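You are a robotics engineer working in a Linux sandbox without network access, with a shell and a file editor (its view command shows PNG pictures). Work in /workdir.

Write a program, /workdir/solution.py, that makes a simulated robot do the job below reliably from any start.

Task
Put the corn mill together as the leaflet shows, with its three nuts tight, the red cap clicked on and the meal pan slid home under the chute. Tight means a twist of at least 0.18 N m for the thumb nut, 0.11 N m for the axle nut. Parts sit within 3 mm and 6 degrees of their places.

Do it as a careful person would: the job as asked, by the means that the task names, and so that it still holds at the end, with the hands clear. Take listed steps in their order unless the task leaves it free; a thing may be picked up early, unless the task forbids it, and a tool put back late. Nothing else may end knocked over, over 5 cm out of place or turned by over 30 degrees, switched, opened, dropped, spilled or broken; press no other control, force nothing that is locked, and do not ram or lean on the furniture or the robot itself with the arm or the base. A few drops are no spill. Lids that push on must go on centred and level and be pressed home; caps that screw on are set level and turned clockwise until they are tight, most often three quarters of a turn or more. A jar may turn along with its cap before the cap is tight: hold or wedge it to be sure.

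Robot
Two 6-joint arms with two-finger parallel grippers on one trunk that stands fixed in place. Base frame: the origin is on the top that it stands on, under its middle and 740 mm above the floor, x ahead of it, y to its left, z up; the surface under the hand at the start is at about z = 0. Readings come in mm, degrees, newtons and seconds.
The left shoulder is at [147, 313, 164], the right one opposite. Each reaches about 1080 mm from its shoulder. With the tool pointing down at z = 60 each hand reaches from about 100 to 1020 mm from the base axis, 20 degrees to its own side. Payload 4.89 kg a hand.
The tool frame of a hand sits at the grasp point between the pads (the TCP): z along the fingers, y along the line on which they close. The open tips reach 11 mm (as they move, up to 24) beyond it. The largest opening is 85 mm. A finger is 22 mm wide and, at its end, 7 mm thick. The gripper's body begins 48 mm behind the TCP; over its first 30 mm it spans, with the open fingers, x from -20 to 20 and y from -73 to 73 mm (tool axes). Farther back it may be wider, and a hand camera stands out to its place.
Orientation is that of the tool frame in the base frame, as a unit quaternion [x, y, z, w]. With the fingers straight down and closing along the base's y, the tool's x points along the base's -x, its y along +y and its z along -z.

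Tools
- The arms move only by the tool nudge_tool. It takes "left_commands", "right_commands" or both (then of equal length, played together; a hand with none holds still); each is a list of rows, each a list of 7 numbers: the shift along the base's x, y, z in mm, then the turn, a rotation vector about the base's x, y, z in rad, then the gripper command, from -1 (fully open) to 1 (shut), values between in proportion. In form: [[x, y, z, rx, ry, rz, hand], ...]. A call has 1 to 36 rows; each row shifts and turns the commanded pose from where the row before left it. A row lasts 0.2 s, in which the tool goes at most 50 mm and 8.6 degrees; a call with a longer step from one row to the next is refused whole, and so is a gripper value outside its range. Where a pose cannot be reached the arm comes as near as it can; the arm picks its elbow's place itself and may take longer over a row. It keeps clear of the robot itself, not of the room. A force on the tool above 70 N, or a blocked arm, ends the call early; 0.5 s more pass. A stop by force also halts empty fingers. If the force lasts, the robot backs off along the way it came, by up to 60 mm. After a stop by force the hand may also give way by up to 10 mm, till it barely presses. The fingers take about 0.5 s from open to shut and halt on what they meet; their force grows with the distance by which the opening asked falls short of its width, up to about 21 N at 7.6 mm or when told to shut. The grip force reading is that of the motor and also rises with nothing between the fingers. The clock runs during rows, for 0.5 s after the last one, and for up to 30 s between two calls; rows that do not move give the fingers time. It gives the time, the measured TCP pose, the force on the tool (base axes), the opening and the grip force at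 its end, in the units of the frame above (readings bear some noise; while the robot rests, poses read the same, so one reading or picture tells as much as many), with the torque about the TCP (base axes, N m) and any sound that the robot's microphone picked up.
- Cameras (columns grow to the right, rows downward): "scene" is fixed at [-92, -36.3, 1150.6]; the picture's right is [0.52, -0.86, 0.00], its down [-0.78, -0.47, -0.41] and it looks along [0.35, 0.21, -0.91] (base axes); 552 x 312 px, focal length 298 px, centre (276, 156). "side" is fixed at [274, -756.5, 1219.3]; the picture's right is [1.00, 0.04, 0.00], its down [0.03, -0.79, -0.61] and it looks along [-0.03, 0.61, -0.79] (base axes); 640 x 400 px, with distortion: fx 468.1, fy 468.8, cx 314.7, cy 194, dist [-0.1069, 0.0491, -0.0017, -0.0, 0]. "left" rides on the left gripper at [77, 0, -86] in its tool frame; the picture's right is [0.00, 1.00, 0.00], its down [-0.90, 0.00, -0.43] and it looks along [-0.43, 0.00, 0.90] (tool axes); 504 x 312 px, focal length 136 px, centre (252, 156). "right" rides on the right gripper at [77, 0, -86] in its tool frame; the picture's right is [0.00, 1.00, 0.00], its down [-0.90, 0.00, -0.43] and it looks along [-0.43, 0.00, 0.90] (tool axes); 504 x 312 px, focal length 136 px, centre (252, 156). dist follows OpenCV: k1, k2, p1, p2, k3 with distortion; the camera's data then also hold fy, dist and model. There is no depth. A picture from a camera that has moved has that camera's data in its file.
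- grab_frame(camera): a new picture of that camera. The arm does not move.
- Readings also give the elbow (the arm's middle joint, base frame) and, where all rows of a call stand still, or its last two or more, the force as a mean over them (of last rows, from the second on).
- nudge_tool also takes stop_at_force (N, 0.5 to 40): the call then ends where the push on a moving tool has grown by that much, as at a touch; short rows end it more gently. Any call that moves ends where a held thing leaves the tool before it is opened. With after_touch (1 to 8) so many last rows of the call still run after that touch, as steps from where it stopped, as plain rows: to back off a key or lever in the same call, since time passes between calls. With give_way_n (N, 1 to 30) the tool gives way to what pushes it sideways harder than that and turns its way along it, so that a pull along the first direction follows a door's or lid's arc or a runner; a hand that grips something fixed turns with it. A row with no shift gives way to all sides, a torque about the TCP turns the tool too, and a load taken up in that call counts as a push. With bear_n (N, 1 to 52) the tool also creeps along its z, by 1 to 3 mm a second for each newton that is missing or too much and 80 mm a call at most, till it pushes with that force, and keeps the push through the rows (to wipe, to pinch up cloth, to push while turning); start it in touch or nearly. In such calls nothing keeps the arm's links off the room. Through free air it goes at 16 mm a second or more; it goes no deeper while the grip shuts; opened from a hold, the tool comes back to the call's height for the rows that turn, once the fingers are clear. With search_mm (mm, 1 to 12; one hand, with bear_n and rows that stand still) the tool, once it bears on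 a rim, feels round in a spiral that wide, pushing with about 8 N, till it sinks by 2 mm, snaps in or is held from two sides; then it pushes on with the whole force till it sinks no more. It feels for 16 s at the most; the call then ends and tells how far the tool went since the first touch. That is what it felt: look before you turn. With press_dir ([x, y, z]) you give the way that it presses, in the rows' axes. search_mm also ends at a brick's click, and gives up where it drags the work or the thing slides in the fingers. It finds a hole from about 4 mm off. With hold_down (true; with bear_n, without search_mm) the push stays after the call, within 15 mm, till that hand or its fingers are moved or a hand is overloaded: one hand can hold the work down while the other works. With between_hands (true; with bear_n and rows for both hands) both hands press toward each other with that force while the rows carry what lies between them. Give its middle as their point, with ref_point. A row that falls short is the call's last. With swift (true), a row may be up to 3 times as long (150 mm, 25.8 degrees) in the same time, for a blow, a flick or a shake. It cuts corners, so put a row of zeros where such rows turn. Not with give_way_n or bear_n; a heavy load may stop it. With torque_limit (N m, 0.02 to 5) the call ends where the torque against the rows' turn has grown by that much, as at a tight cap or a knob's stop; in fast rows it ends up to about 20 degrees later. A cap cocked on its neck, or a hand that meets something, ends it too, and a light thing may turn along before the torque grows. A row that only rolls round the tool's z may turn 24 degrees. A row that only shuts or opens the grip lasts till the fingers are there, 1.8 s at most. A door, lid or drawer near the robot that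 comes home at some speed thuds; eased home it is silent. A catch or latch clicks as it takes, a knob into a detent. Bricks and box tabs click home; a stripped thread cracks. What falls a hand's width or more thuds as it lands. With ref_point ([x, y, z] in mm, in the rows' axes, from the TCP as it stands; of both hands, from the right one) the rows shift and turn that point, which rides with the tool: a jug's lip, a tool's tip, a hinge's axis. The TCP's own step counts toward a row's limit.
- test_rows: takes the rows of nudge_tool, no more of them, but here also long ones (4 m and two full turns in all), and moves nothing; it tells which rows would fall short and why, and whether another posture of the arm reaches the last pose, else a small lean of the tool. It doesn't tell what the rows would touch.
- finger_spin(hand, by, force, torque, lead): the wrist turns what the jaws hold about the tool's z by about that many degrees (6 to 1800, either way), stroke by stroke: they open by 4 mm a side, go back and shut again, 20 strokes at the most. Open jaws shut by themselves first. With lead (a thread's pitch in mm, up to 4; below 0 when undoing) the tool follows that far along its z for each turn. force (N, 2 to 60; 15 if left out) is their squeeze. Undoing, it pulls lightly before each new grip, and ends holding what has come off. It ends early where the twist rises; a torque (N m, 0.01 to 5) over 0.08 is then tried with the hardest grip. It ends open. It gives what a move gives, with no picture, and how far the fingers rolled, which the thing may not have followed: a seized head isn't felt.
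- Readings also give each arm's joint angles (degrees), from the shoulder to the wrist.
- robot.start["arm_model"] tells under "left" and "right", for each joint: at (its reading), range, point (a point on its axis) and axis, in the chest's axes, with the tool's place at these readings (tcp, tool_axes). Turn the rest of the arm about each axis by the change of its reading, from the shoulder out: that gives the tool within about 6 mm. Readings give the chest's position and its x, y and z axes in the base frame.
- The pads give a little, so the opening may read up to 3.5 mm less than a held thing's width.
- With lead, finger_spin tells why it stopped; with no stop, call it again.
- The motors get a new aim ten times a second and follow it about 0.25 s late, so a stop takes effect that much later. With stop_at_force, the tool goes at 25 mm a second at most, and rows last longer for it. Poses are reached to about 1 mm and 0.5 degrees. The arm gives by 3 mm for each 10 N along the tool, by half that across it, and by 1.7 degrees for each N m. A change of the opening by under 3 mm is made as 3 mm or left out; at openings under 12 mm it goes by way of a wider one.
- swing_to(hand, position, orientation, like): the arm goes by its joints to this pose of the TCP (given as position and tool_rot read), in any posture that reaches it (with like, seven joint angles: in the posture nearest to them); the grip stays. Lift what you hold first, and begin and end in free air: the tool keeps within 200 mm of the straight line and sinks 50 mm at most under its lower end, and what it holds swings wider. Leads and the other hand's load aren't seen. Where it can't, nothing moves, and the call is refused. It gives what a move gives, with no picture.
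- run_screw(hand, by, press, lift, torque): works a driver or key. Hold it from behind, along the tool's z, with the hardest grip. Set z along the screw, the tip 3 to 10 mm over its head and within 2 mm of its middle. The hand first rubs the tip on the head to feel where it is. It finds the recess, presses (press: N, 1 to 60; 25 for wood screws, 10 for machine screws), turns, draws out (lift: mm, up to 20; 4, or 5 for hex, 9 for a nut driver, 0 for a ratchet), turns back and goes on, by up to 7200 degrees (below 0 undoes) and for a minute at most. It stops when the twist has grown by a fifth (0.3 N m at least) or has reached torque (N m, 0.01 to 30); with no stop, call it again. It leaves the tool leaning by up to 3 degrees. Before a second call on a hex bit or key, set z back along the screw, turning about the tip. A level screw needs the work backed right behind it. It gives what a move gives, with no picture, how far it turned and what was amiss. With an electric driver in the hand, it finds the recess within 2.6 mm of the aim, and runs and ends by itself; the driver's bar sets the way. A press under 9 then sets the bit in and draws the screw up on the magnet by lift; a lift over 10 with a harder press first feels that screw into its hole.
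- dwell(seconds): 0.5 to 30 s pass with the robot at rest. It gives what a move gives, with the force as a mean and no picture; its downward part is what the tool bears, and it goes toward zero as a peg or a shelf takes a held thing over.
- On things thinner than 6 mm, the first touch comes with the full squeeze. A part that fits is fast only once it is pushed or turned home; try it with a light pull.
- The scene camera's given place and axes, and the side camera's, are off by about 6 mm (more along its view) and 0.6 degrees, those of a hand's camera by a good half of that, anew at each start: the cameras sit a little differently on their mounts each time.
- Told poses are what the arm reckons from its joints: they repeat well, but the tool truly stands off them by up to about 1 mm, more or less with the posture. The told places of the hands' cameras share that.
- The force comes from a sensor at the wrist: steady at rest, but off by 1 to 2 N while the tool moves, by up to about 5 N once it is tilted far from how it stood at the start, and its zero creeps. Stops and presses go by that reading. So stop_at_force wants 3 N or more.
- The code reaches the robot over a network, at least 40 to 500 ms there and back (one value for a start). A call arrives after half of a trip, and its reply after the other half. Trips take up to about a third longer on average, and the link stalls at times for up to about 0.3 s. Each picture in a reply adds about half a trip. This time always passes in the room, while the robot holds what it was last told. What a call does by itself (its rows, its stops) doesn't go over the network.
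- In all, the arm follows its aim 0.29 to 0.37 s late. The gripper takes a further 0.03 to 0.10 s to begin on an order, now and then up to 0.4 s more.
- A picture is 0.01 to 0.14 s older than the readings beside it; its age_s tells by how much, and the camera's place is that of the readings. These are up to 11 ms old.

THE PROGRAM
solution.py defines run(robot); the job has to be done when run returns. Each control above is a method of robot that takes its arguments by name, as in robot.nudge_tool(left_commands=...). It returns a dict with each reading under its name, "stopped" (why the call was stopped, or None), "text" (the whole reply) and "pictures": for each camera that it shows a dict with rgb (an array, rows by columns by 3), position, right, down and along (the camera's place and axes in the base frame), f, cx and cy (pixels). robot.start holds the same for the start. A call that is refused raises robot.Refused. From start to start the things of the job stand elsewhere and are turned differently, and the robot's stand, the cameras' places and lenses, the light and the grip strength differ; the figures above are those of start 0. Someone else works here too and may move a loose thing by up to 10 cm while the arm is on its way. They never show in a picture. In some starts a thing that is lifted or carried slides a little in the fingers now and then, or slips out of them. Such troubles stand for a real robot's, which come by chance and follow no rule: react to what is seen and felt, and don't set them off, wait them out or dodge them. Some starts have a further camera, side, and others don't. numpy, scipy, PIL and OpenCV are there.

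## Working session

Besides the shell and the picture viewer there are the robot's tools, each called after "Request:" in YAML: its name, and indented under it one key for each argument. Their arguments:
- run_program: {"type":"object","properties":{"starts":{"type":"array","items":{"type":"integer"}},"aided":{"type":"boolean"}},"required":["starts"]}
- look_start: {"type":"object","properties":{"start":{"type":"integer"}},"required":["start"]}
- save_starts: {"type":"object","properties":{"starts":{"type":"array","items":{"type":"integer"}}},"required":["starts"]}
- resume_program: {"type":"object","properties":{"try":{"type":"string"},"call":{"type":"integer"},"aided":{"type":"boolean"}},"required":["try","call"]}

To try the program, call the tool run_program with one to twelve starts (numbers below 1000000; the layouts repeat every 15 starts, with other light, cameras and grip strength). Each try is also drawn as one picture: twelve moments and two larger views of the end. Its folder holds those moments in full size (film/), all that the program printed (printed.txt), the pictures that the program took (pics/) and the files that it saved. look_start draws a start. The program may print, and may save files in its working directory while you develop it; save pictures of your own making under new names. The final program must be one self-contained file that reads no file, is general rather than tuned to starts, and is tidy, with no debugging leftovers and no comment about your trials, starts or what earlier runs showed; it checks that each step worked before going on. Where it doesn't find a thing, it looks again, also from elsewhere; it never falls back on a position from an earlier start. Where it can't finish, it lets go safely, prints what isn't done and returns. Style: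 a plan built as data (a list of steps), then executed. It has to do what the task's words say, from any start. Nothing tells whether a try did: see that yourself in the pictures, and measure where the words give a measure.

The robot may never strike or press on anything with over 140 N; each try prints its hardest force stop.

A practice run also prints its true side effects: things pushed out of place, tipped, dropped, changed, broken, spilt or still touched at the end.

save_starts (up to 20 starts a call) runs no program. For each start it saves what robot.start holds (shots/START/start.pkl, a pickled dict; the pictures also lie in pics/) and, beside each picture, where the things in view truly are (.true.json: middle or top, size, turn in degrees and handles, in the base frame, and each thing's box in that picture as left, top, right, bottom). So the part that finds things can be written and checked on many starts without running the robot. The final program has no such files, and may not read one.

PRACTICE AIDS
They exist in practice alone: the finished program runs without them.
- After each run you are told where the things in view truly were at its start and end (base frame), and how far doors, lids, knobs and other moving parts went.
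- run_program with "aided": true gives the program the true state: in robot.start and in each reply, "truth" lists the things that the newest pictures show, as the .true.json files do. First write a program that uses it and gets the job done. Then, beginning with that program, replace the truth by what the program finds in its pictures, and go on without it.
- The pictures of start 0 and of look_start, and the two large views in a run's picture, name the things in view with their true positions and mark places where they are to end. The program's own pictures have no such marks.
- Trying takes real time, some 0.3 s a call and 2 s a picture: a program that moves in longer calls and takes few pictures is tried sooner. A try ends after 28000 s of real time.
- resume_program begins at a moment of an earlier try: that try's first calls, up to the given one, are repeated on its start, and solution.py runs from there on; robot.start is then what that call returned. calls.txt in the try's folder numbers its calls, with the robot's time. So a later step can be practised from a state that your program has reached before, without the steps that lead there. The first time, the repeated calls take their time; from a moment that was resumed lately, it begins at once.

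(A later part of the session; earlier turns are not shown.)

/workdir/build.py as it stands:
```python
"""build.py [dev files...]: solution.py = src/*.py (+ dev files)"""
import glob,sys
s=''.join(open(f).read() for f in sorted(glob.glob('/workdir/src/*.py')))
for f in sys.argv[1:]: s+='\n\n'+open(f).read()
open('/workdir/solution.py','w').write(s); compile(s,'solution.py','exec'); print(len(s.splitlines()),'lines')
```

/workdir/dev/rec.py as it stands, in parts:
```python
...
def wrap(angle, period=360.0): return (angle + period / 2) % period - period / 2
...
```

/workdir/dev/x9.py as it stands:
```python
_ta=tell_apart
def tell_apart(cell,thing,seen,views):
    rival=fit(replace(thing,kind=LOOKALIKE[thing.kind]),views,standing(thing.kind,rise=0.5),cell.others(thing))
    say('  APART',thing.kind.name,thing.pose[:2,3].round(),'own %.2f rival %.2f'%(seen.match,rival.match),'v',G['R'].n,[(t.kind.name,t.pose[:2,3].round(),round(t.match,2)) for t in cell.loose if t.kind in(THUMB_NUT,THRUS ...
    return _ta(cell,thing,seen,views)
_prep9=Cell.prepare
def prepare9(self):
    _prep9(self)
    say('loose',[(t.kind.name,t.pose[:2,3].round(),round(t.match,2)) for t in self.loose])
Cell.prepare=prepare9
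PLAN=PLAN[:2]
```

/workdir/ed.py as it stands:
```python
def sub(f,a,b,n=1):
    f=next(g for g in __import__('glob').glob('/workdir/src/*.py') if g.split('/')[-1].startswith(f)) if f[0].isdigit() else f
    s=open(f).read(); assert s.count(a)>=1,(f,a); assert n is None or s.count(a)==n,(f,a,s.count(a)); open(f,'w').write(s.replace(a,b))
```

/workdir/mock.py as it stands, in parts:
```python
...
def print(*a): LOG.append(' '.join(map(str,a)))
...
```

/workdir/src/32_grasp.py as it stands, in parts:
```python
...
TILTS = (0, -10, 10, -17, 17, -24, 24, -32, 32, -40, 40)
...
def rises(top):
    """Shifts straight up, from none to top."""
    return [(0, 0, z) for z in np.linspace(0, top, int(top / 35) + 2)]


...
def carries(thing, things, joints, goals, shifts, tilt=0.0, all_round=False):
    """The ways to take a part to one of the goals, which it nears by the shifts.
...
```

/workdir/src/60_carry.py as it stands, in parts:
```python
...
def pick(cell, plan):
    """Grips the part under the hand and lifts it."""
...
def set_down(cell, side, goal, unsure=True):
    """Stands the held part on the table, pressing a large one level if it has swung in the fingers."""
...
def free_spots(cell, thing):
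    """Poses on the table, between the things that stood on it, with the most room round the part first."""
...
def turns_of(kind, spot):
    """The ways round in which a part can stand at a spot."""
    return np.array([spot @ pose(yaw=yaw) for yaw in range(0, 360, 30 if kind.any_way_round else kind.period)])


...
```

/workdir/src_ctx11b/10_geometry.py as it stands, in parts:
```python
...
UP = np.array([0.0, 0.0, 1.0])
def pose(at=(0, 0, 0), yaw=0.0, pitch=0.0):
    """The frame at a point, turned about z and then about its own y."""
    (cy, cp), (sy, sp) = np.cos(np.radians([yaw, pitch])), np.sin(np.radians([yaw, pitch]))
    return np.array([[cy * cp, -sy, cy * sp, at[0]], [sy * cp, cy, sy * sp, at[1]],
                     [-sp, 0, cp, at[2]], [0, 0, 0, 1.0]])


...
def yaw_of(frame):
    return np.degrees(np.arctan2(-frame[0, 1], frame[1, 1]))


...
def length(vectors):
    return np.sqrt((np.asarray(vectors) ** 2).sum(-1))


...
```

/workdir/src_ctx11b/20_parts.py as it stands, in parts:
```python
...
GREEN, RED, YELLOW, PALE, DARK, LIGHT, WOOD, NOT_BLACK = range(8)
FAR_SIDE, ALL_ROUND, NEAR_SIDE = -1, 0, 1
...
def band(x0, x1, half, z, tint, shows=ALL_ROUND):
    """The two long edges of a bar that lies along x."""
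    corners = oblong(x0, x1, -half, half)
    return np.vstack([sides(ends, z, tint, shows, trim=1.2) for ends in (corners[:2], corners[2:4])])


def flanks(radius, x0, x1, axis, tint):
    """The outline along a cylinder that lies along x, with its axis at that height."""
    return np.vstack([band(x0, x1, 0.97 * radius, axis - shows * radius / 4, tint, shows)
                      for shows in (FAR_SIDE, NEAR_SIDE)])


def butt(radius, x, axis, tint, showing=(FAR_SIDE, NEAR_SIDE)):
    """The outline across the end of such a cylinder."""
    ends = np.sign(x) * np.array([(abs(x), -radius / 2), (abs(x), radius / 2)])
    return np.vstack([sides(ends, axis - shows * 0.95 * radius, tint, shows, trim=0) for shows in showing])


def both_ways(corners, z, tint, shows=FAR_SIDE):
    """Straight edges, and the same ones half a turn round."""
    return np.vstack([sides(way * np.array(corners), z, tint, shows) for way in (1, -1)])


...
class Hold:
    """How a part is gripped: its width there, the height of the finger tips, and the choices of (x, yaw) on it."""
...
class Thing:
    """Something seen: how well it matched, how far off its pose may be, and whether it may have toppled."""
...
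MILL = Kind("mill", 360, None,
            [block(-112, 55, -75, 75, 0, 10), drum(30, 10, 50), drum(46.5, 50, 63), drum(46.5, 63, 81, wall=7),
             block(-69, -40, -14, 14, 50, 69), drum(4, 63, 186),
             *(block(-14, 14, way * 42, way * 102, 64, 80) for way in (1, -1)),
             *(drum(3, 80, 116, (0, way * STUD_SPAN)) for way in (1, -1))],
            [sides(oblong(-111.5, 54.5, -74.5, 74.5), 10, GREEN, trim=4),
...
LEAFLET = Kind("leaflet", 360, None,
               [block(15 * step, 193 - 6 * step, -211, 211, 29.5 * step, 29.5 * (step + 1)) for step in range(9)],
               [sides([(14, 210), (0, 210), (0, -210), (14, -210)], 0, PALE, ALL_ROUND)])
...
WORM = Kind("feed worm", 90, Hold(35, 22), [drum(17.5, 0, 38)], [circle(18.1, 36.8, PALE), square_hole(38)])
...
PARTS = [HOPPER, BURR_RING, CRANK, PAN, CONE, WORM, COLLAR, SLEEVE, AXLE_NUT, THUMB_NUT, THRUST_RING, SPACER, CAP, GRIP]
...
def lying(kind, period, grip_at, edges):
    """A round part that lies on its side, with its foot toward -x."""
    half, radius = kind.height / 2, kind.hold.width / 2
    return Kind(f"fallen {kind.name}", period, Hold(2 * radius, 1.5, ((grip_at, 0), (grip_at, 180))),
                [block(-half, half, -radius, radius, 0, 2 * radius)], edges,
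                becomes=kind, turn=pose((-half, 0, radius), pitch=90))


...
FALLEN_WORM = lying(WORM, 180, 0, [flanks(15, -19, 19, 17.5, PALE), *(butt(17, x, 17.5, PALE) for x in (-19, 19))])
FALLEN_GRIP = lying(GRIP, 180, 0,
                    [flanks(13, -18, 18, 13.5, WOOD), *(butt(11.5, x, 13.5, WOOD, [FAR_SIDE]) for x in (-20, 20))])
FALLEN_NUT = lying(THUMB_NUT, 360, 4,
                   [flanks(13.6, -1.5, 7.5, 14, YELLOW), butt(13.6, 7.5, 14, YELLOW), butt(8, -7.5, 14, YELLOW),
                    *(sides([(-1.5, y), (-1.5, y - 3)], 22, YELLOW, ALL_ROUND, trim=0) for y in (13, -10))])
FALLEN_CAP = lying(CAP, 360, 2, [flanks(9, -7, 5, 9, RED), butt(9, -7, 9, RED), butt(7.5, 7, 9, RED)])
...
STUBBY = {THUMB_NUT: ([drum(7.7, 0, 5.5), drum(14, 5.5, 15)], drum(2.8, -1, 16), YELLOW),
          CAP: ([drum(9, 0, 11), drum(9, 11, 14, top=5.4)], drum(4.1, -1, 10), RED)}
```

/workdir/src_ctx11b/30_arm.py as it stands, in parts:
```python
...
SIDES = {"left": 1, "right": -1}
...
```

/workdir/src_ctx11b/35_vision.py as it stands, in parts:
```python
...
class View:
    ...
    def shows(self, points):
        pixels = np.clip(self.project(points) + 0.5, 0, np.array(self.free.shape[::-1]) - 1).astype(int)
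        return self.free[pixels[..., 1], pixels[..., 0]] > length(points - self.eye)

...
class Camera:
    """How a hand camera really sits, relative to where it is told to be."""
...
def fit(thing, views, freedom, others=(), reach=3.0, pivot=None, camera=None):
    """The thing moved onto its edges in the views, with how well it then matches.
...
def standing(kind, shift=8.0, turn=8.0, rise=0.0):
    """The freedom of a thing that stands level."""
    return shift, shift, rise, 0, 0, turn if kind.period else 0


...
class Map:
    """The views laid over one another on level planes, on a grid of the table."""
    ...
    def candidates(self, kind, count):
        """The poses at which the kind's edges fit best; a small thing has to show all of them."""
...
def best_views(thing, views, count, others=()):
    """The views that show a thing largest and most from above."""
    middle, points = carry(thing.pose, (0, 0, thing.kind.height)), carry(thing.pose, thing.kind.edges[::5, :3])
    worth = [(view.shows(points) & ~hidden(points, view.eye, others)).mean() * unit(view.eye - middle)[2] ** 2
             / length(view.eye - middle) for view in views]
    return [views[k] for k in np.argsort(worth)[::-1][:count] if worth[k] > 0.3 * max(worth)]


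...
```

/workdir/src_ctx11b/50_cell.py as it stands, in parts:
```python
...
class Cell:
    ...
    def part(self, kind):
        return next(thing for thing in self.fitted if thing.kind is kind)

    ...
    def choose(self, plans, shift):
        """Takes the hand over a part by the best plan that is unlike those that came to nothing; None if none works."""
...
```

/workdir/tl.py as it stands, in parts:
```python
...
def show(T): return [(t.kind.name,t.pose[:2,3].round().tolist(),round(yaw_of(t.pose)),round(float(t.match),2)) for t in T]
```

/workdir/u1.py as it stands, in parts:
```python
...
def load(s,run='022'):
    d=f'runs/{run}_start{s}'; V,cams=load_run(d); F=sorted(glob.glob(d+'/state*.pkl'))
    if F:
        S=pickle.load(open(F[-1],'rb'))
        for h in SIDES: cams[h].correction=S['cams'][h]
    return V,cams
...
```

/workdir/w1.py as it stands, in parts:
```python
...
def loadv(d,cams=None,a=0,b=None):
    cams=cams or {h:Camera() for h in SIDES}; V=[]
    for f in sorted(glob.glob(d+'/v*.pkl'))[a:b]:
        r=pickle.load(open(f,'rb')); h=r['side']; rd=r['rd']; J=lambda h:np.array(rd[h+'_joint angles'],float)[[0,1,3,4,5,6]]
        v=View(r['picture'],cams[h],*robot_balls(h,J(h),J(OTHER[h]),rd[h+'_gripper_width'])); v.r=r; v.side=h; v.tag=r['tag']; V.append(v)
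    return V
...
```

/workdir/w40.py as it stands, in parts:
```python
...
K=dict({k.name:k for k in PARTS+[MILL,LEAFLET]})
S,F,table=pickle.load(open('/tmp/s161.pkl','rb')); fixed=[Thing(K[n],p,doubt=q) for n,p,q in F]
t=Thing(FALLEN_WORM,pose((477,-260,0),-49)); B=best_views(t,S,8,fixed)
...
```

```bash
cd /workdir && grep -l "feed worm" runs/*/log.txt 2>/dev/null | xargs grep -H -E "DROP feed|fallen (feed )?worm" | head -20; cat > w41.py <<'E'
exec(open('tl.py').read())
K=dict({k.name:k for k in PARTS+[MILL,LEAFLET]})
S,F,table=pickle.load(open('/tmp/s161.pkl','rb')); fixed=[Thing(K[n],p,doubt=q) for n,p,q in F]
t=Thing(FALLEN_WORM,pose((477,-260,0),-49))
for name,E in dict(old=[FALLEN_WORM.edges],
   a=[band(-17,17,16.5,26,PALE),both_ways([(19.5,-10),(19.5,10)],32,PALE,ALL_ROUND)],
   b=[band(-12,12,16,26,PALE),both_ways([(19.5,-10),(19.5,10)],32,PALE,ALL_ROUND)],
   c=[band(-12,12,15,27,PALE),both_ways([(19.5,-10),(19.5,10)],33,PALE,FAR_SIDE),both_ways([(19,-10),(19,10)],29,PALE,NEAR_SIDE)],
   d=[band(-12,12,14,29,PALE,FAR_SIDE),band(-12,12,16.5,27,PALE,NEAR_SIDE),both_ways([(19.5,-10),(19.5,10)],33,PALE,FAR_SIDE),both_ways([(19,-10),(19,10)],29,PALE,NEAR_SIDE)],
   ).items():
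    k=lying(WORM,180,0,E); print(name)
    for a,b in ((200,216),(217,238),(217,267),(271,319)):
        V=[v for v in S if a<=v.k<=b]
        if not V: continue
        C=Map(V,2.0,fixed,table).candidates(k,5)
        G=[fit(replace(c,pose=c.pose@pose(yaw=y)),best_views(c,V,4,fixed),standing(k),fixed,reach=2) for c in C for y in (0,90)]
        print('  ',a,b,[s[1:] for s in show(sorted(G,key=lambda g:-g.match)[:4])])
E
python w41.py
```

```text
runs/028_start73/log.txt:[249] DROP feed worm row 5 from [120. 266.] at [260. 120. 199.] ([255.0, 131.0, 38.0], -3.0, 4)
runs/028_start74/log.txt:[256] DROP feed worm row 2 from [450. 203.] at [433. 107. 150.] ([503.0, 187.0, 18.0], -44.0, 90)
runs/028_start78/log.txt:[214] DROP feed worm row 3 from [499.  86.] at [425. -31. 173.] ([430.0, 1.0, 19.0], 116.0, 0)
runs/028_start78/log.txt:[492] DROP feed worm row 3 from [430.   2.] at [357. -80. 210.] None
runs/028_start80/log.txt:[215] DROP feed worm row 4 from [533. 236.] at [459.  97. 168.] ([470.0, 118.0, 19.0], -40.0, 0)
runs/028_start80/log.txt:[364] DROP feed worm row 0 from [469. 117.] at [469. 118. 105.] ([469.0, 117.0, 19.0], -40.0, 0)
runs/028_start83/log.txt:[196] DROP feed worm row 0 from [334. 598.] at [335. 598. 104.] ([362.0, 576.0, 19.0], 97.0, 0)
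runs/028_start83/log.txt:[468] DROP feed worm row 3 from [364. 576.] at [424. 458. 142.] ([405.0, 489.0, 19.0], 73.0, 0)
runs/028_start85/log.txt:[163] DROP feed worm row 2 from [516. 358.] at [505. 251. 138.] ([534.0, 265.0, 19.0], 132.0, 0)
runs/028_start86/log.txt:[219] DROP feed worm row 2 from [308. 486.] at [367. 449. 172.] ([360.0, 453.0, 19.0], 2.0, 0)
runs/028_start86/log.txt:[496] DROP feed worm row 3 from [361. 453.] at [423. 366. 196.] ([419.0, 415.0, 19.0], -29.0, 0)
runs/032_start135/log.txt:[559] DROP feed worm natural row 0 at [124. 215. 174.] ([77.0, 236.0, 19.0], -16.0, 0)
runs/032_start135/log.txt:[576] DROP feed worm natural row 0 at [106. 226. 170.] ([77.0, 236.0, 19.0], -4.0, 0)
runs/032_start135/log.txt:[596] DROP feed worm natural row 0 at [107. 227. 172.] ([64.0, 244.0, 19.0], 28.0, 0)
runs/032_start135/log.txt:[618] DROP feed worm forced row 0 at [ 63. 243. 150.] ([64.0, 241.0, 18.0], 38.0, 90)
runs/032_start139/log.txt:[500] DROP feed worm natural row 0 at [373. 189. 180.] ([385.0, 223.0, 19.0], -109.0, 0)
runs/032_start139/log.txt:[520] DROP feed worm natural row 0 at [376. 200. 179.] ([385.0, 222.0, 19.0], -96.0, 0)
runs/032_start139/log.txt:[541] DROP feed worm natural row 0 at [377. 200. 179.] ([387.0, 230.0, 19.0], -83.0, 0)
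runs/032_start139/log.txt:[575] DROP feed worm forced row 0 at [388. 231. 150.] ([392.0, 233.0, 18.0], -93.0, 90)
runs/032_start73/log.txt:[422] DROP feed worm natural row 3 at [224. 171. 218.] ([212.0, 185.0, 19.0], -12.0, 0)
old
   200 216 [([330.0, 195.0], 93, 0.32), ([315.0, 315.0], 94, 0.28), ([310.0, 350.0], 92, 0.26), ([351.0, 264.0], 72, 0.19)]
   217 238 [([312.0, 352.0], 97, 0.32), ([477.0, -260.0], 128, 0.29), ([203.0, 203.0], 119, 0.26), ([208.0, 204.0], 30, 0.26)]
   217 267 [([331.0, 195.0], 96, 0.39), ([312.0, 352.0], 97, 0.36), ([478.0, -260.0], 126, 0.31), ([316.0, 316.0], 96, 0.25)]
   271 319 [([312.0, 352.0], 97, 0.36), ([331.0, 193.0], 96, 0.35), ([478.0, -260.0], 123, 0.33), ([208.0, 201.0], 2, 0.26)]
a
   200 216 [([311.0, 350.0], 95, 0.27), ([314.0, 315.0], 96, 0.2), ([328.0, 195.0], 93, 0.17), ([312.0, 349.0], -175, 0.17)]
   217 238 [([478.0, -259.0], 133, 0.47), ([204.0, 204.0], 52, 0.28), ([478.0, -262.0], -130, 0.27), ([313.0, 351.0], 94, 0.25)]
   217 267 [([478.0, -260.0], 136, 0.43), ([313.0, 351.0], 92, 0.27), ([478.0, -261.0], -130, 0.25), ([204.0, 204.0], 53, 0.23)]
   271 319 [([478.0, -261.0], 127, 0.45), ([479.0, -262.0], -138, 0.29), ([313.0, 352.0], 96, 0.27), ([204.0, 203.0], 53, 0.22)]
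b
   200 216 [([310.0, 350.0], 98, 0.26), ([328.0, 195.0], 98, 0.21), ([312.0, 349.0], -173, 0.18), ([206.0, 202.0], 68, 0.15)]
   217 238 [([478.0, -259.0], 135, 0.51), ([205.0, 204.0], 67, 0.36), ([312.0, 352.0], 97, 0.27), ([479.0, -262.0], -130, 0.25)]
   217 267 [([478.0, -260.0], 136, 0.49), ([479.0, -263.0], -133, 0.29), ([205.0, 202.0], 25, 0.27), ([313.0, 352.0], 99, 0.26)]
   271 319 [([477.0, -261.0], 125, 0.47), ([479.0, -262.0], -134, 0.32), ([313.0, 352.0], 98, 0.27), ([205.0, 203.0], 47, 0.22)]
c
   200 216 [([328.0, 195.0], 95, 0.29), ([309.0, 349.0], 94, 0.29), ([313.0, 315.0], 94, 0.25), ([205.0, 203.0], 91, 0.21)]
   217 238 [([478.0, -259.0], 135, 0.49), ([204.0, 203.0], 68, 0.47), ([479.0, -262.0], -134, 0.23), ([332.0, 221.0], 98, 0.19)]
   217 267 [([477.0, -260.0], 135, 0.5), ([205.0, 202.0], 27, 0.31), ([333.0, 195.0], 97, 0.27), ([311.0, 351.0], 95, 0.24)]
   271 319 [([477.0, -260.0], 127, 0.44), ([206.0, 202.0], 47, 0.28), ([332.0, 196.0], 97, 0.25), ([311.0, 352.0], 96, 0.24)]
d
   200 216 [([310.0, 350.0], 98, 0.3), ([329.0, 196.0], 96, 0.29), ([208.0, 202.0], 158, 0.17), ([208.0, 201.0], 67, 0.16)]
   217 238 [([477.0, -260.0], 128, 0.54), ([204.0, 203.0], 70, 0.37), ([308.0, 351.0], 97, 0.24), ([479.0, -262.0], -141, 0.22)]
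   217 267 [([476.0, -261.0], 128, 0.48), ([205.0, 202.0], 23, 0.34), ([332.0, 187.0], 95, 0.26), ([478.0, -262.0], -139, 0.23)]
   271 319 [([477.0, -261.0], 126, 0.45), ([204.0, 202.0], 22, 0.33), ([479.0, -262.0], -136, 0.27), ([202.0, 202.0], 117, 0.23)]
```

```bash
cd /workdir && cat dev/rec.py | head -50; ls runs/032_start135 | head -5; ls runs/032_start135/v*.pkl | wc -l;  ls runs/028_start74/v*.pkl | wc -l; sed -n 1,200p runs/032_start135/log.txt | grep -n -A12 "forced row 0 at \[ 63"; cat w31.py
```

```text
import pickle, time
np.set_printoptions(suppress=True,precision=2,linewidth=170)
def wrap(angle, period=360.0): return (angle + period / 2) % period - period / 2
Arm.force=property(lambda s:np.array(s.readings[f"{s.side}_contact_force"], float))
KINDS={k.name:k for k in PARTS+[LEAFLET]}
def true_pose(t):
    P=pose((*t['centre'][:2],t['foot_top_z'][0]),t['yaw'])
    return {'meal pan':P@pose(yaw=90),'mill crank':P@pose((-16.5,0,0)),'leaflet':P@pose(yaw=90)@pose((-96.5,0,0))}.get(t['name'],P)
class Rec:
    """records pictures with readings"""
    def __init__(s,robot):
        s.r=robot; s.start=robot.start; s.Refused=robot.Refused; s.n=0; s.calls=0; s.sound=''; s.rd={k:v for k,v in robot.start.items() if k!='pictures'}; s.tag=''; s.truth=robot.start.get('truth',[])
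        for h in SIDES:
            if h in robot.start.get('pictures',{}): s.dump(h,robot.start['pictures'][h],'start')
    def dump(s,h,p,tag):
        pickle.dump(dict(side=h,picture=p,rd={k:v for k,v in s.rd.items() if k not in('text','truth','arm_model')},truth=s.truth,tag=tag),open(f'v{s.n:03d}.pkl','wb')); s.n+=1
    def grab_frame(s,camera):
        r=s.r.grab_frame(camera=camera); s.calls+=1; s.truth=r.get('truth',[]); s.dump(camera,r['pictures'][camera],s.tag); return r
    def __getattr__(s,name):
        def f(**k):
            r=getattr(s.r,name)(**k); s.calls+=1; s.sound=' '.join(l for l in r['text'].split('\n') if 'sound' in l or 'heard' in l or 'click' in l or 'thud' in l or 'crack' in l); s.sound and say('    SOUND',s.sound,[k for k in r if 'sound' in k or 'heard' in k]); s.rd.update({k:v for k,v in r.items() if k!='pictures'}); s.truth=r.get('truth',s.truth); return r
        return f
calls.txt
cams.pkl
film
film.png
log.txt
160
122
74:[618] DROP feed worm forced row 0 at [ 63. 243. 150.] ([64.0, 241.0, 18.0], 38.0, 90)
75-[649] PICK spacing collar [192. 292.] right lean 0 worth 13.8 park 160 call 369
76-[656]   lifted w 31.4 held [-2.37  0.   26.8 ] true-est [-0.7  0.1 -0.4] yaw -1.8 tilt 0/0.3
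77-[656]     SOUND heard: thud ['heard']
78-[661] DROP spacing collar natural row 0 at [204. 268. 174.] ([207.0, 276.0, 8.0], -58.0, 0)
79-[661] !! spacing collar: dropped
80-[664] PICK spacing collar [207. 276.] right lean 0 worth 13.9 park 160 call 382
81-[671]   lifted w 31.4 held [ 0.44  0.   28.33] true-est [-1.2 -0.1 -0.3] yaw -0.0 tilt 0/0.0
82-[671]     SOUND heard: thud ['heard']
83-[678] DROP spacing collar natural row 0 at [220. 254. 174.] ([215.0, 265.0, 8.0], -49.0, 0)
84-[678] !! spacing collar: dropped
85-[683] PICK spacing collar [215. 265.] right lean 0 worth 13.9 park 160 call 397
86-[690]   lifted w 31.4 held [-0.54  0.   28.78] true-est [ 1.4 -1.   0.1] yaw 0.7 tilt 0/0.0
exec(open('w22.py').read().split("SHAPES=")[0]); exec("def data"+open('w22.py').read().split("def data")[1].split("if __name__")[0])
for d,t,A,known in data("grip cap","close"):
    K=true_kind(t) or CAP; P=pose((*t['centre'][:2],0))
    if K is UPTURNED_CAP: continue
    f=spot_parts(A,[K.part],known,around([P],150),fallen=True); seen=f[0] if f else Thing(K.part,P@pose((1.5,1.5,0)))
    W=[v for v in A if in_full_view(seen,v,known)]
    S=best_views(seen,W or A,4,known)
    if not S: continue
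    up=[resemblance(Thing(CAP,pose(seen.pose[:3,3])),v) for v in S]
    ly=np.array([[resemblance(Thing(FALLEN_CAP,pose(seen.pose[:3,3],y)),v) for v in S] for y in range(0,360,15)])
    b=ly.mean(1).argmax()
    print(d[-2:],K.name,len(A),len(W),'margin %.2f'%(100*(ly[b].mean()-np.mean(up))),100*(ly[b]-up),np.array([length(v.eye-P[:3,3]) for v in S]).round(),flush=True)
```

```bash
cd /workdir && cat > w42.py <<'E'
exec(open('tl.py').read())
Es=dict(old=[FALLEN_WORM.edges],
   b=[band(-12,12,16,26,PALE),both_ways([(19.5,-10),(19.5,10)],32,PALE,ALL_ROUND)],
   b2=[band(-12,12,15,26,PALE),both_ways([(19,-10),(19,10)],33,PALE,ALL_ROUND)],
   d=[band(-12,12,14,29,PALE,FAR_SIDE),band(-12,12,16.5,27,PALE,NEAR_SIDE),both_ways([(19.5,-10),(19.5,10)],33,PALE,FAR_SIDE),both_ways([(19,-10),(19,10)],29,PALE,NEAR_SIDE)])
KK={n:lying(WORM,180,0,E) for n,E in Es.items()}
for d in sorted(glob.glob('runs/0[23]*')):
    if not glob.glob(d+'/cams.pkl') or not glob.glob(d+'/v000.pkl'): continue
    if 'DROP feed worm' not in open(d+'/log.txt').read(): continue
    c=pickle.load(open(d+'/cams.pkl','rb'))
    cams={h:Camera(c[h] if isinstance(c[h],np.ndarray) else c[h]) for h in SIDES} if isinstance(c,dict) else {h:Camera(c[0][h]) for h in SIDES}
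    for f in sorted(glob.glob(d+'/v*.pkl')):
        r=pickle.load(open(f,'rb')); T=[t for t in r['truth'] if t['name']=='feed worm' and t['tilt']>80 and t['centre'][2]<22]
        if not T: continue
        i=int(f[-7:-4]); v=loadv(d,cams,i,i+1)[0]; t=T[0]; P=np.array(t['centre'])
        if length(v.eye-P)>380 or not v.shows(P[None])[0]: continue
        out=[]
        for n,k in KK.items():
            G=max([fit(Thing(k,pose((P[0]+1,P[1]-1,0),t['yaw']+y)),[v],standing(k),reach=3) for y in (0,90)],key=lambda g:g.match)
            out.append('%s %.2f %.1f %3.0f'%(n,G.match,length(G.pose[:2,3]-P[:2]),wrap(yaw_of(G.pose)-t['yaw']-45,180)+45))
        print(d[5:],i,r['tag'][:10],round(length(v.eye-P)),' | '.join(out),flush=True)
E
python w42.py
```

```text
028_start74 43 drop feed  339 old 0.30 2.3  92 | b 0.40 2.8  86 | b2 0.38 1.8  86 | d 0.54 1.6  90
028_start74 44 lying feed 226 old 0.40 1.8  84 | b 0.53 3.7  88 | b2 0.57 3.1  90 | d 0.63 2.4  90
028_start74 45 lying feed 226 old 0.50 1.3  90 | b 0.61 1.2  91 | b2 0.58 2.3  90 | d 0.58 0.9  91
028_start74 46 lying feed 199 old 0.36 0.5  91 | b 0.44 2.4  87 | b2 0.41 3.1  83 | d 0.41 0.4  90
028_start74 47 lying feed 202 old 0.22 2.0  -3 | b 0.56 6.3 -10 | b2 0.38 2.8  86 | d 0.42 2.9  87
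028_start74 48 lying feed 198 old 0.53 2.5  88 | b 0.57 1.0  91 | b2 0.48 1.8  92 | d 0.63 2.7  91
028_start74 58 lying thum 339 old 0.35 3.4  98 | b 0.54 3.3  95 | b2 0.47 2.4  90 | d 0.45 2.1  95
028_start74 80 lying spac 365 old 0.14 2.3  87 | b 0.27 2.7  88 | b2 0.25 3.3  89 | d 0.25 3.2  91
028_start74 83 pick cone  328 old 0.42 3.5  84 | b 0.62 1.5  99 | b2 0.52 0.4 102 | d 0.65 1.9  83
028_start74 85 pick cone  327 old 0.44 2.1  86 | b 0.59 2.1  90 | b2 0.53 1.6  93 | d 0.68 2.5  85
028_start74 88 lying cone 275 old 0.19 2.6  89 | b 0.38 0.5  92 | b2 0.42 1.9  90 | d 0.36 2.4  84
028_start74 89 lying cone 361 old 0.31 10.4  89 | b 0.39 2.7  -1 | b2 0.46 2.1  -0 | d 0.45 1.9  -2
028_start74 105 pick mill  254 old 0.38 2.4  90 | b 0.58 0.9  89 | b2 0.66 1.4  89 | d 0.56 1.2  89
028_start74 106 pick mill  167 old 0.28 2.6  92 | b 0.37 3.3  -5 | b2 0.36 0.7  90 | d 0.34 1.9  -4
028_start74 107 pick mill  253 old 0.35 3.5  91 | b 0.61 1.9  92 | b2 0.69 1.2  90 | d 0.59 1.9  90
028_start74 108 drop mill  311 old 0.49 1.9  84 | b 0.69 3.5  89 | b2 0.53 3.0  87 | d 0.55 1.7  89
028_start74 119 lying burr 275 old 0.41 0.9  93 | b 0.45 1.7  93 | b2 0.42 2.4  91 | d 0.36 1.2  91
028_start74 120 lying burr 328 old 0.28 2.8  85 | b 0.60 2.2  97 | b2 0.57 2.2  92 | d 0.56 1.5  94
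028_start74 121 lying burr 273 old 0.21 1.1  90 | b 0.46 1.4  91 | b2 0.41 1.8  89 | d 0.42 2.2  90
032_start135 110 after 345 old 0.59 0.7  86 | b 0.53 0.4  88 | b2 0.58 1.3  88 | d 0.54 1.1  88
032_start135 111 lying feed 253 old 0.39 2.7  89 | b 0.48 1.3  91 | b2 0.48 0.9  94 | d 0.54 2.1  93
032_start135 112 lying feed 252 old 0.37 1.6  92 | b 0.57 0.9  90 | b2 0.54 0.5  92 | d 0.58 1.0  90
032_start135 113 lying feed 251 old 0.28 1.0  92 | b 0.51 1.5  90 | b2 0.56 0.2  90 | d 0.53 0.8  90
032_start135 114 lying feed 251 old 0.43 1.2  93 | b 0.63 2.0  90 | b2 0.55 1.6  91 | d 0.67 1.7  92
032_start135 115 close feed 208 old 0.31 2.2   3 | b 0.49 1.7  95 | b2 0.44 1.8  88 | d 0.51 0.8  92
032_start135 116 close feed 247 old 0.45 1.0  86 | b 0.47 0.7  92 | b2 0.43 2.0   9 | d 0.48 0.9  93
032_start135 117 pick spaci 229 old 0.46 1.0  87 | b 0.54 1.3  92 | b2 0.50 0.8  89 | d 0.43 0.7  90
032_start135 119 pick spaci 229 old 0.48 0.7  92 | b 0.51 0.8  89 | b2 0.58 0.7  90 | d 0.52 0.5  89
032_start135 120 pick spaci 234 old 0.42 1.1  90 | b 0.58 0.9  89 | b2 0.52 0.9  89 | d 0.53 1.1  90
032_start135 122 pick spaci 234 old 0.50 1.4  91 | b 0.60 1.0  90 | b2 0.49 0.6  90 | d 0.58 1.2  90
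032_start135 123 after 342 old 0.38 1.6  89 | b 0.56 1.7  92 | b2 0.51 0.3  94 | d 0.61 0.6  92
032_start135 124 pick spaci 284 old 0.23 0.3  87 | b 0.55 0.2  86 | b2 0.41 0.8  84 | d 0.52 1.0  87
032_start135 125 pick spaci 199 old 0.09 1.1  -6 | b 0.13 1.4  -2 | b2 0.17 0.7  90 | d 0.06 1.3  87
032_start135 126 pick spaci 282 old 0.23 0.8  93 | b 0.45 0.5  88 | b2 0.41 1.4  89 | d 0.52 0.6  87
032_start135 127 after 343 old 0.48 1.2  86 | b 0.61 2.0  91 | b2 0.54 0.7  93 | d 0.63 1.1  93
032_start135 128 pick spaci 244 old 0.48 2.2  89 | b 0.58 1.9  90 | b2 0.66 2.9  90 | d 0.51 2.0  91
032_start135 129 pick spaci 154 old 0.17 2.6  93 | b 0.31 3.0  92 | b2 0.34 2.5  93 | d 0.24 3.0  94
032_start135 130 pick spaci 244 old 0.45 1.6  91 | b 0.53 1.3  91 | b2 0.47 1.4  91 | d 0.53 1.3  92
032_start135 136 lying spac 350 old 0.27 2.4  94 | b 0.45 2.2  86 | b2 0.40 2.7  86 | d 0.52 2.6  85
032_start135 137 lying spac 372 old 0.26 8.0  -2 | b 0.58 2.4  92 | b2 0.54 3.0  95 | d 0.59 3.6  90
032_start135 141 pick thumb 365 old 0.30 6.9  -6 | b 0.53 4.3  84 | b2 0.51 2.9  -4 | d 0.56 4.3  84
032_start135 146 lying thum 330 old 0.26 0.9  89 | b 0.41 1.4  93 | b2 0.37 1.7  -8 | d 0.48 0.9  89
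032_start135 148 lying thum 348 old 0.33 1.7  -5 | b 0.63 1.6  92 | b2 0.61 1.4  95 | d 0.59 2.1  90
032_start135 149 close thum 319 old 0.22 0.8  94 | b 0.40 1.1  88 | b2 0.33 0.8  91 | d 0.43 0.4  86
032_start139 101 after 341 old 0.51 2.6  92 | b 0.56 0.8  82 | b2 0.59 0.3  85 | d 0.69 1.0  88
032_start139 102 lying feed 249 old 0.39 2.6  90 | b 0.58 2.1  91 | b2 0.53 2.8  92 | d 0.62 3.3  90
032_start139 103 lying feed 248 old 0.36 1.0  87 | b 0.63 0.6  91 | b2 0.56 1.2  87 | d 0.63 0.6  91
032_start139 104 lying feed 248 old 0.37 1.4  92 | b 0.34 0.5  88 | b2 0.38 1.9  89 | d 0.37 3.0  -2
032_start139 105 lying feed 329 old 0.52 5.4  -2 | b 0.61 1.5  83 | b2 0.66 0.1  83 | d 0.73 0.8  84
032_start139 106 close feed 206 old 0.48 0.5  92 | b 0.52 1.2  87 | b2 0.51 2.1  85 | d 0.54 1.1  87
032_start139 107 close feed 242 old 0.52 0.6  93 | b 0.67 0.2  91 | b2 0.61 0.9  90 | d 0.65 0.3  92
032_start139 108 pick spaci 227 old 0.42 1.9  89 | b 0.43 2.6  85 | b2 0.43 1.9  87 | d 0.55 1.1  84
032_start139 109 pick spaci 117 old 0.22 2.5  91 | b 0.19 2.6  87 | b2 0.14 2.1  89 | d 0.17 1.7  -3
032_start139 110 pick spaci 229 old 0.35 3.9   2 | b 0.51 2.1  88 | b2 0.47 1.3  87 | d 0.55 1.8  91
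032_start139 111 after 363 old 0.41 2.0  95 | b 0.48 2.0  96 | b2 0.55 2.1  95 | d 0.49 1.9  98
032_start139 112 lying spac 271 old 0.56 2.9  92 | b 0.51 2.9  90 | b2 0.51 2.8  93 | d 0.48 3.0  89
032_start139 113 lying spac 238 old 0.46 1.5  95 | b 0.55 1.2  88 | b2 0.46 1.2  86 | d 0.66 0.8  88
032_start139 114 lying spac 282 old 0.47 1.4  90 | b 0.51 1.7  87 | b2 0.49 2.5  85 | d 0.49 1.5  87
032_start139 115 lying spac 347 old 0.52 1.8  89 | b 0.46 2.0  88 | b2 0.48 2.0  90 | d 0.54 1.1  83
032_start139 116 close spac 194 old 0.32 2.1  90 | b 0.34 2.0  87 | b2 0.39 1.6  91 | d 0.36 0.5  89
032_start139 117 close spac 248 old 0.39 2.4  -3 | b 0.40 2.3  87 | b2 0.47 2.8  -1 | d 0.39 3.0  89
032_start139 118 pick thumb 222 old 0.50 0.5  92 | b 0.59 2.1  91 | b2 0.55 1.7  91 | d 0.60 0.5  91
032_start139 119 pick thumb 103 old 0.35 1.8  89 | b 0.25 2.2  87 | b2 0.26 1.8  89 | d 0.37 0.8  88
032_start139 120 pick thumb 238 old 0.43 0.9  92 | b 0.62 2.1  93 | b2 0.51 1.7  87 | d 0.65 0.5  93
032_start139 121 pick thumb 250 old 0.45 1.3  92 | b 0.50 1.5  95 | b2 0.52 1.6  98 | d 0.61 2.6  92
032_start139 122 pick thumb 264 old 0.49 6.1  -1 | b 0.57 0.5  82 | b2 0.64 4.1   0 | d 0.62 0.5  82
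032_start139 123 pick thumb 322 old 0.58 0.2  91 | b 0.69 2.1  92 | b2 0.60 6.4   1 | d 0.84 0.8  92
032_start139 124 pick thumb 224 old 0.43 1.3  90 | b 0.58 0.8  91 | b2 0.49 1.5  89 | d 0.58 1.2  91
032_start139 125 pick thumb 106 old 0.33 1.9  91 | b 0.28 1.2  88 | b2 0.37 1.9  92 | d 0.38 1.5  89
032_start139 126 pick thumb 224 old 0.38 1.7  88 | b 0.56 0.9  90 | b2 0.47 1.5  90 | d 0.54 1.8  91
032_start139 127 after 331 old 0.50 1.6  92 | b 0.46 1.7  88 | b2 0.52 0.7  87 | d 0.52 0.2  88
032_start139 128 pick thumb 258 old 0.52 0.3  93 | b 0.52 0.7  91 | b2 0.49 1.8  89 | d 0.59 0.7  92
032_start139 130 pick thumb 258 old 0.52 0.9  92 | b 0.48 0.3  93 | b2 0.56 0.7  90 | d 0.52 0.5  95
032_start139 131 after 346 old 0.50 2.9  98 | b 0.74 1.6  86 | b2 0.62 0.9  89 | d 0.77 1.7  88
032_start139 132 pick thumb 224 old 0.49 2.8  90 | b 0.44 2.8  91 | b2 0.40 1.9  90 | d 0.55 1.0  90
032_start139 133 pick thumb 106 old 0.28 1.4  88 | b 0.27 2.2   4 | b2 0.28 1.9  92 | d 0.30 2.2   4
032_start139 134 pick thumb 223 old 0.49 2.7  89 | b 0.52 3.1  88 | b2 0.41 2.3  86 | d 0.56 1.6  86
032_start139 135 after 348 old 0.46 5.0  -3 | b 0.53 2.2  83 | b2 0.58 2.4   3 | d 0.57 2.3  81
032_start74 111 after 330 old 0.62 1.7  94 | b 0.63 0.6  92 | b2 0.64 0.5  92 | d 0.60 1.1  91
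032_start74 112 lying feed 239 old 0.53 0.8  93 | b 0.56 1.0  91 | b2 0.64 1.6  94 | d 0.56 1.8  91
032_start74 113 lying feed 239 old 0.38 1.8  87 | b 0.37 3.4  89 | b2 0.38 2.0  87 | d 0.44 2.4  90
032_start74 114 lying feed 239 old 0.43 1.4  93 | b 0.60 1.0  89 | b2 0.60 1.4  92 | d 0.53 1.0  88
032_start74 115 lying feed 240 old 0.38 1.8  91 | b 0.54 2.0  97 | b2 0.53 2.0  95 | d 0.62 1.0  96
032_start74 116 close feed 198 old 0.36 1.7  95 | b 0.54 2.8  95 | b2 0.48 2.1  92 | d 0.63 1.9  96
032_start74 117 close feed 235 old 0.48 0.7  91 | b 0.54 0.8  93 | b2 0.55 0.2  89 | d 0.55 1.1  92
032_start74 141 lying thum 363 old 0.40 1.9  79 | b 0.32 0.8  86 | b2 0.38 0.8  84 | d 0.35 1.1  85
032_start78 101 after 346 old 0.49 3.3  87 | b 0.54 2.9  91 | b2 0.58 3.0  87 | d 0.54 2.6  92
032_start78 102 lying feed 254 old 0.40 2.2  91 | b 0.52 2.4  90 | b2 0.53 2.1  93 | d 0.52 2.3  88
032_start78 103 lying feed 254 old 0.39 1.4  96 | b 0.54 0.6  98 | b2 0.42 1.9  90 | d 0.55 0.7  99
032_start78 104 lying feed 254 old 0.36 1.2  91 | b 0.64 1.7  92 | b2 0.58 1.1  90 | d 0.62 1.5  94
032_start78 105 lying feed 255 old 0.42 1.3  92 | b 0.54 3.1  88 | b2 0.53 2.8  93 | d 0.55 2.5  88
032_start78 106 close feed 212 old 0.37 0.8  89 | b 0.48 1.3  90 | b2 0.39 1.4  93 | d 0.48 1.0  88
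032_start78 107 close feed 249 old 0.55 2.2  96 | b 0.67 1.9  96 | b2 0.55 1.6  98 | d 0.65 2.1  96
032_start78 130 pick thumb 252 old 0.41 0.6   4 | b 0.50 1.2  88 | b2 0.51 1.0  89 | d 0.46 0.9  88
032_start78 131 pick thumb 157 old 0.33 1.7  -2 | b 0.35 1.1  -1 | b2 0.32 1.0  -7 | d 0.47 1.2  -0
032_start78 132 pick thumb 252 old 0.32 0.6   5 | b 0.42 2.3   2 | b2 0.52 1.3  87 | d 0.42 1.1   2
032_start78 133 after 362 old 0.47 2.1  91 | b 0.66 0.6  94 | b2 0.76 0.7  95 | d 0.66 0.8  93
032_start78 134 pick thumb 268 old 0.40 1.4   2 | b 0.48 2.7  -1 | b2 0.52 1.4   7 | d 0.52 2.2  94
032_start78 136 pick thumb 268 old 0.54 1.5  90 | b 0.52 1.4  87 | b2 0.56 1.7   2 | d 0.49 1.2  89
032_start78 137 after 363 old 0.59 1.3  93 | b 0.57 1.5  90 | b2 0.63 1.5  92 | d 0.60 1.4  89
032_start78 138 pick thumb 246 old 0.49 0.2   3 | b 0.36 1.5  89 | b2 0.53 1.2   4 | d 0.47 1.4   5
032_start78 139 pick thumb 150 old 0.28 2.5  -3 | b 0.38 1.6  -1 | b2 0.37 2.3  92 | d 0.48 1.7  -0
032_start78 140 pick thumb 247 old 0.49 0.5   3 | b 0.51 0.7  87 | b2 0.50 1.0   2 | d 0.44 2.7  90
032_start78 143 pick thumb 325 old 0.42 4.1   7 | b 0.29 1.9  89 | b2 0.30 4.0  -3 | d 0.36 2.6  86
```

```bash
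cd /workdir && python - <<'E'
from ed import sub
sub('20','''FALLEN_WORM = lying(WORM, 180, 0, [flanks(15, -19, 19, 17.5, PALE), *(butt(17, x, 17.5, PALE) for x in (-19, 19))])
''','''# The worm's sides and ends mirror the table, so only its upper half looks pale.
FALLEN_WORM = lying(WORM, 180, 0,
                    [band(-12, 12, 14, 29, PALE, FAR_SIDE), both_ways([(19.5, -10), (19.5, 10)], 33, PALE),
                     band(-12, 12, 16.5, 27, PALE, NEAR_SIDE), both_ways([(19, -10), (19, 10)], 29, PALE, NEAR_SIDE)])
''')
sub('20','''# The parts that look much the same''','''# The same parts as gripped by their ends, for when they have rolled up against something.
ENDWAYS = {kind: replace(kind, hold=Hold(kind.part.height, 1.5, ((0, 90), (0, 270))), edges=[kind.edges], usual=kind)
           for kind in (FALLEN_WORM, FALLEN_GRIP, FALLEN_NUT, FALLEN_CAP)}
# The parts that look much the same''')
sub('20','''    A part that has fallen over is a kind of its own: it becomes another, whose pose in it is given, by a quarter turn.
''','''    A part that has fallen over is a kind of its own: it becomes another, whose pose in it is given, by a quarter turn.
    So is a part that is gripped otherwise than its usual kind.
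''')
sub('20','''    turn: np.ndarray = None

    def __post_init__(self):
''','''    turn: np.ndarray = None
    usual: "Kind" = None

    def __post_init__(self):
        self.usual = self.usual or self
''')
sub('60','''    cell.loose.append(Thing(kind, goal, upset=unsure and kind.part in STUBBY))''','''    cell.loose.append(Thing(kind.usual, goal, upset=unsure and kind.part in STUBBY))''')
sub('60','''    """Moves a part to a free spot that suits, with the hand leaning if need be; says whether it found a way."""
    spots = list(itertools.islice((spot for spot in free_spots(cell, thing) if suits(replace(thing, pose=spot))), 5))
    for tilt in TILTS if spots else ():
        goals = np.vstack([turns_of(thing.kind, spot) for spot in spots])
        plan = cell.choose(carries(thing, cell.things, cell.joints, goals, rises(70), tilt), 70 * UP)
        if plan:
            pick(cell, plan)
            set_down(cell, plan.side, plan.goal, unsure=False)
            return True
    return False
''','''    """Moves a part to a free spot that suits, leaning or gripping its ends if need be; says whether it found a way."""
    spots = itertools.islice((spot for spot in free_spots(cell, thing) if suits(replace(thing, pose=spot))), 5)
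    goals = np.array([turn for spot in spots for turn in turns_of(thing.kind, spot)])
    kinds = [thing.kind, ENDWAYS[thing.kind]] if thing.kind in ENDWAYS else [thing.kind]
    try:
        for kind, tilt in itertools.product(kinds, TILTS if len(goals) else ()):
            thing.kind = kind
            plan = cell.choose(carries(thing, cell.things, cell.joints, goals, rises(70), tilt), 70 * UP)
            if plan:
                pick(cell, plan)
                set_down(cell, plan.side, plan.goal, unsure=False)
                return True
    finally:
        thing.kind = thing.kind.usual
    return False
''')
E
python lint.py; python build.py; cat runs/037_start161/calls.txt | sed -n 195,222p | cut -c1-160; cat dev/log.py
```

```text
dups []
unused ['run']
unused methods []
unused attrs set()
undefined step top
undefined kind top
undefined y top
2076 lines
195 398.5 s nudge_tool
196 402.3 s nudge_tool
197 402.5 s grab_frame
198 405.0 s nudge_tool
199 405.2 s grab_frame
200 407.5 s nudge_tool
201 407.7 s grab_frame
202 410.0 s nudge_tool
203 410.2 s grab_frame
204 413.1 s nudge_tool
205 413.3 s grab_frame
206 440.8 s nudge_tool
207 444.0 s nudge_tool
208 444.2 s grab_frame
209 447.8 s nudge_tool
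210 448.0 s grab_frame
211 451.5 s nudge_tool
212 451.7 s grab_frame
213 455.4 s nudge_tool
214 455.6 s grab_frame
215 458.1 s nudge_tool
216 458.3 s grab_frame
217 464.4 s nudge_tool
218 464.6 s grab_frame
219 501.0 s nudge_tool
220 504.2 s nudge_tool
221 504.4 s grab_frame
222 507.9 s nudge_tool
import traceback
LOG=open('log.txt','w',buffering=1); G={}
def say(*a): print(f"[{G['R'].rd['clock']:.0f}]",*a,file=LOG)
def print(*a,file=None,_p=print):
    if file: _p(*a,file=file)
    else: say('!!',*a)
def tru(kind,near):
    T=[t for t in G['R'].truth if t['name']==kind.name]
    return min(T,key=lambda t:length(true_pose(t)[:3,3]-near[:3,3])) if T else None
def diff(kind,est,frame=None):
    t=tru(kind,est)
    if not t: return 'no truth'
    P=true_pose(t); d=P[:3,3]-est[:3,3]
    if frame is not None: d=d@frame[:3,:3]
    return f"true-est {d.round(1)} yaw {wrap(yaw_of(P)-yaw_of(est),kind.period) if kind.period else 0:.1f} tilt {t['tilt']}/{lean_of(est):.1f}"
def wrapf(name,before=None,after=None):
    f=globals()[name]
    def g(*a,**k):
        s=before(*a,**k) if before else None
        r=f(*a,**k)
        if after: after(r,s,*a,**k)
        return r
    globals()[name]=g
def _pick0(cell,plan):
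    thing=plan.thing
    G['R'].tag='pick '+thing.kind.name; say('PICK',thing.kind.name,thing.pose[:2,3].round(),plan.side,'lean %.0f'%(180-lean_of(plan.grasp)),'worth %.1f'%plan.worth,'park %.0f'%-plan.park[0],'call',G['R'].calls)
def _pick1(r,s,cell,plan):
    a=cell.arms[plan.side]; say('  lifted w',a.width,'held',a.load.pose[:3,3],diff(a.load.kind,held_pose(a),a.pose))
wrapf('pick',_pick0,_pick1)
def _m0(cell,side): G['R'].tag='held '+cell.arms[side].load.kind.name; return cell.arms[side].load.pose.copy()
def _m1(r,s,cell,side):
    a=cell.arms[side]; say('  measured',(a.load.pose-s)[:3,3],'match %.2f'%G['match'],diff(a.load.kind,held_pose(a),a.pose))
wrapf('measure_load',_m0,_m1)
def _f1(r,s,*a,**k): G['match']=r.match
wrapf('fit',None,_f1)
def _s1(r,s,arm,z,edges):
    h=held_pose(arm); say('  sink to %.1f'%z,'stop' if r else 'free','foot',(h[:3,3]-G['c'].mill_for[arm.side][:3,3]*[1,1,0]).round(1),'F',arm.force,diff(arm.load.kind,h),G['R'].sound)
wrapf('sink',None,_s1)
def _t1(r,s,arm,step,slack): say('  tighten most %.2f'%r,'T',arm.twist,'slack',slack,'room %.0f'%arm.roll_room[0],diff(arm.load.kind,held_pose(arm)),G['R'].sound)
wrapf('tighten',None,_t1)
def _h0(arm,at): return (arm.roll_room[0],arm.twist,arm.force)
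def _h1(r,s,arm,at):
    t=tru(arm.load.kind,held_pose(arm)); say('  hold: room was %.0f T %.2f'%s[:2],'F',s[2],'w',arm.width,'z %.1f/%.1f'%(arm.pose[2,3],at[2]),t and (t['foot_top_z'][0],t['yaw']))
wrapf('take_new_hold',_h0,_h1)
def _p1(r,s,cell,side,view): say('  pin',r,'match %.2f'%G['match'],diff(CRANK,next(t for t in cell.fitted if t.kind is CRANK).pose))
wrapf('pin_offset',None,_p1)
_stay=Arm.stay
def stay(self,rows=1,**o):
    p=self.pose; r=_stay(self,rows,**o)
    if o: say('  stay',o,'moved',(self.pose-p)[:3,3].round(1),'z %.1f'%self.pose[2,3],'F',self.force,(r or '')[:70],diff(self.load.kind,held_pose(self)) if self.load else '',G['R'].sound)
    return r
Arm.stay=stay
def _c1(r,s,cell,step):
    G['R'].tag='done '+step.kind.name
    t=tru(step.kind,cell.fitted[-1].pose); m=cell.mill.pose
    say('DONE',step.kind.name,t and ((true_pose(t)[:3,3]-m[:3,3]*[1,1,0]).round(1),t['yaw'],t['tilt']),'call',G['R'].calls)
    pickle.dump(dict(cams={h:cell.cameras[h].correction for h in SIDES},mill=cell.mill.pose,mill_for=cell.mill_for,leaflet=cell.leaflet.pose,pts=cell.table_points,table=cell.table,
       loose=[(t.kind.name,t.pose,t.match) for t in cell.loose],fitted=[(t.kind.name,t.pose) for t in cell.fitted],call=G['R'].calls,opening={h:cell.arms[h].opening for h in SIDES}),open(f'state{len(cell.fitted):02d}.pkl','wb'))
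wrapf('carry_out',None,_c1)
_prepare=Cell.prepare
def prepare(self):
    G['c']=self
    if 'STATE' in globals():
        S=pickle.loads(STATE); self.mill=Thing(MILL,S['mill'],doubt=0); self.mill_for=S['mill_for']; self.leaflet=Thing(LEAFLET,S['leaflet'],doubt=3); self.table_points=S['pts']; self.table=S.get('table',np.array([[-40,-590],[720,590]])+[0,S['mill'][1,3]])
        for h in SIDES: self.cameras[h].correction=S['cams'][h]
        self.loose=[Thing(KINDS[n],p,m) for n,p,m in S['loose']]; self.fitted=[Thing(KINDS[n],p,doubt=0) for n,p in S['fitted']]; return
    G['R'].tag='cal'; _prepare(self)
    say('prepared',{h:self.mill_for[h][:3,3] for h in SIDES},len(self.loose),[(t.kind.name,round(t.match,2)) for t in self.loose if t.match<.45])
Cell.prepare=prepare
if 'STATE' in globals(): PLAN=PLAN[len(pickle.loads(STATE)['fitted']):]
_run=run
def run(robot):
    G['R']=Rec(robot)
    try: _run(G['R'])
    except Exception: say('CRASH',traceback.format_exc())
    say('END')
def _cc1(r,s,cell,side,seat): say('  centred',diff(CRANK,cell.part(CRANK).pose))
wrapf('centre_crank',None,_cc1)
_withdraw=withdraw
def withdraw(cell,side):
    a=cell.arms[side]
    if a.width<3 and a.pose[2,3]>220: say('  tips at foot %.1f'%(a.pose[2,3]-tip_reach(0)-14),a.force,a.heard_click)
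    return _withdraw(cell,side)
_inspect=Cell.inspect
def inspect(self,thing):
    G['R'].tag='inspect '+thing.kind.part.name; n=G['R'].n; _inspect(self,thing)
    T=[(t['centre'],t['yaw'],t['tilt']) for t in G['R'].truth if t['name']==thing.kind.part.name and length(np.array(t['centre'][:2])-thing.pose[:2,3])<100]
    say('INSPECT',thing.kind.name,thing.pose[:2,3].round(),round(yaw_of(thing.pose)),'v',n,G['R'].n,'->',[(t.kind.name,t.pose[:2,3].round(),round(yaw_of(t.pose)),round(t.match,2)) for t in self.loose[-1:] if t.kind.part is thing.kind.part],'true',T)
Cell.inspect=inspect
_survey=Cell.survey
def survey(self,views=()):
    if not views: G['R'].tag='survey'
    _survey(self,views)
    if not views: say('SURVEY',[(t.kind.name,t.pose[:2,3].round(),round(t.match,2)) for t in self.loose])
Cell.survey=survey
```

```bash
cd /workdir && echo "PLAN=PLAN[:5]" > dev/x9.py && python build.py dev/rec.py dev/log.py dev/x9.py
```

```text
2200 lines
```

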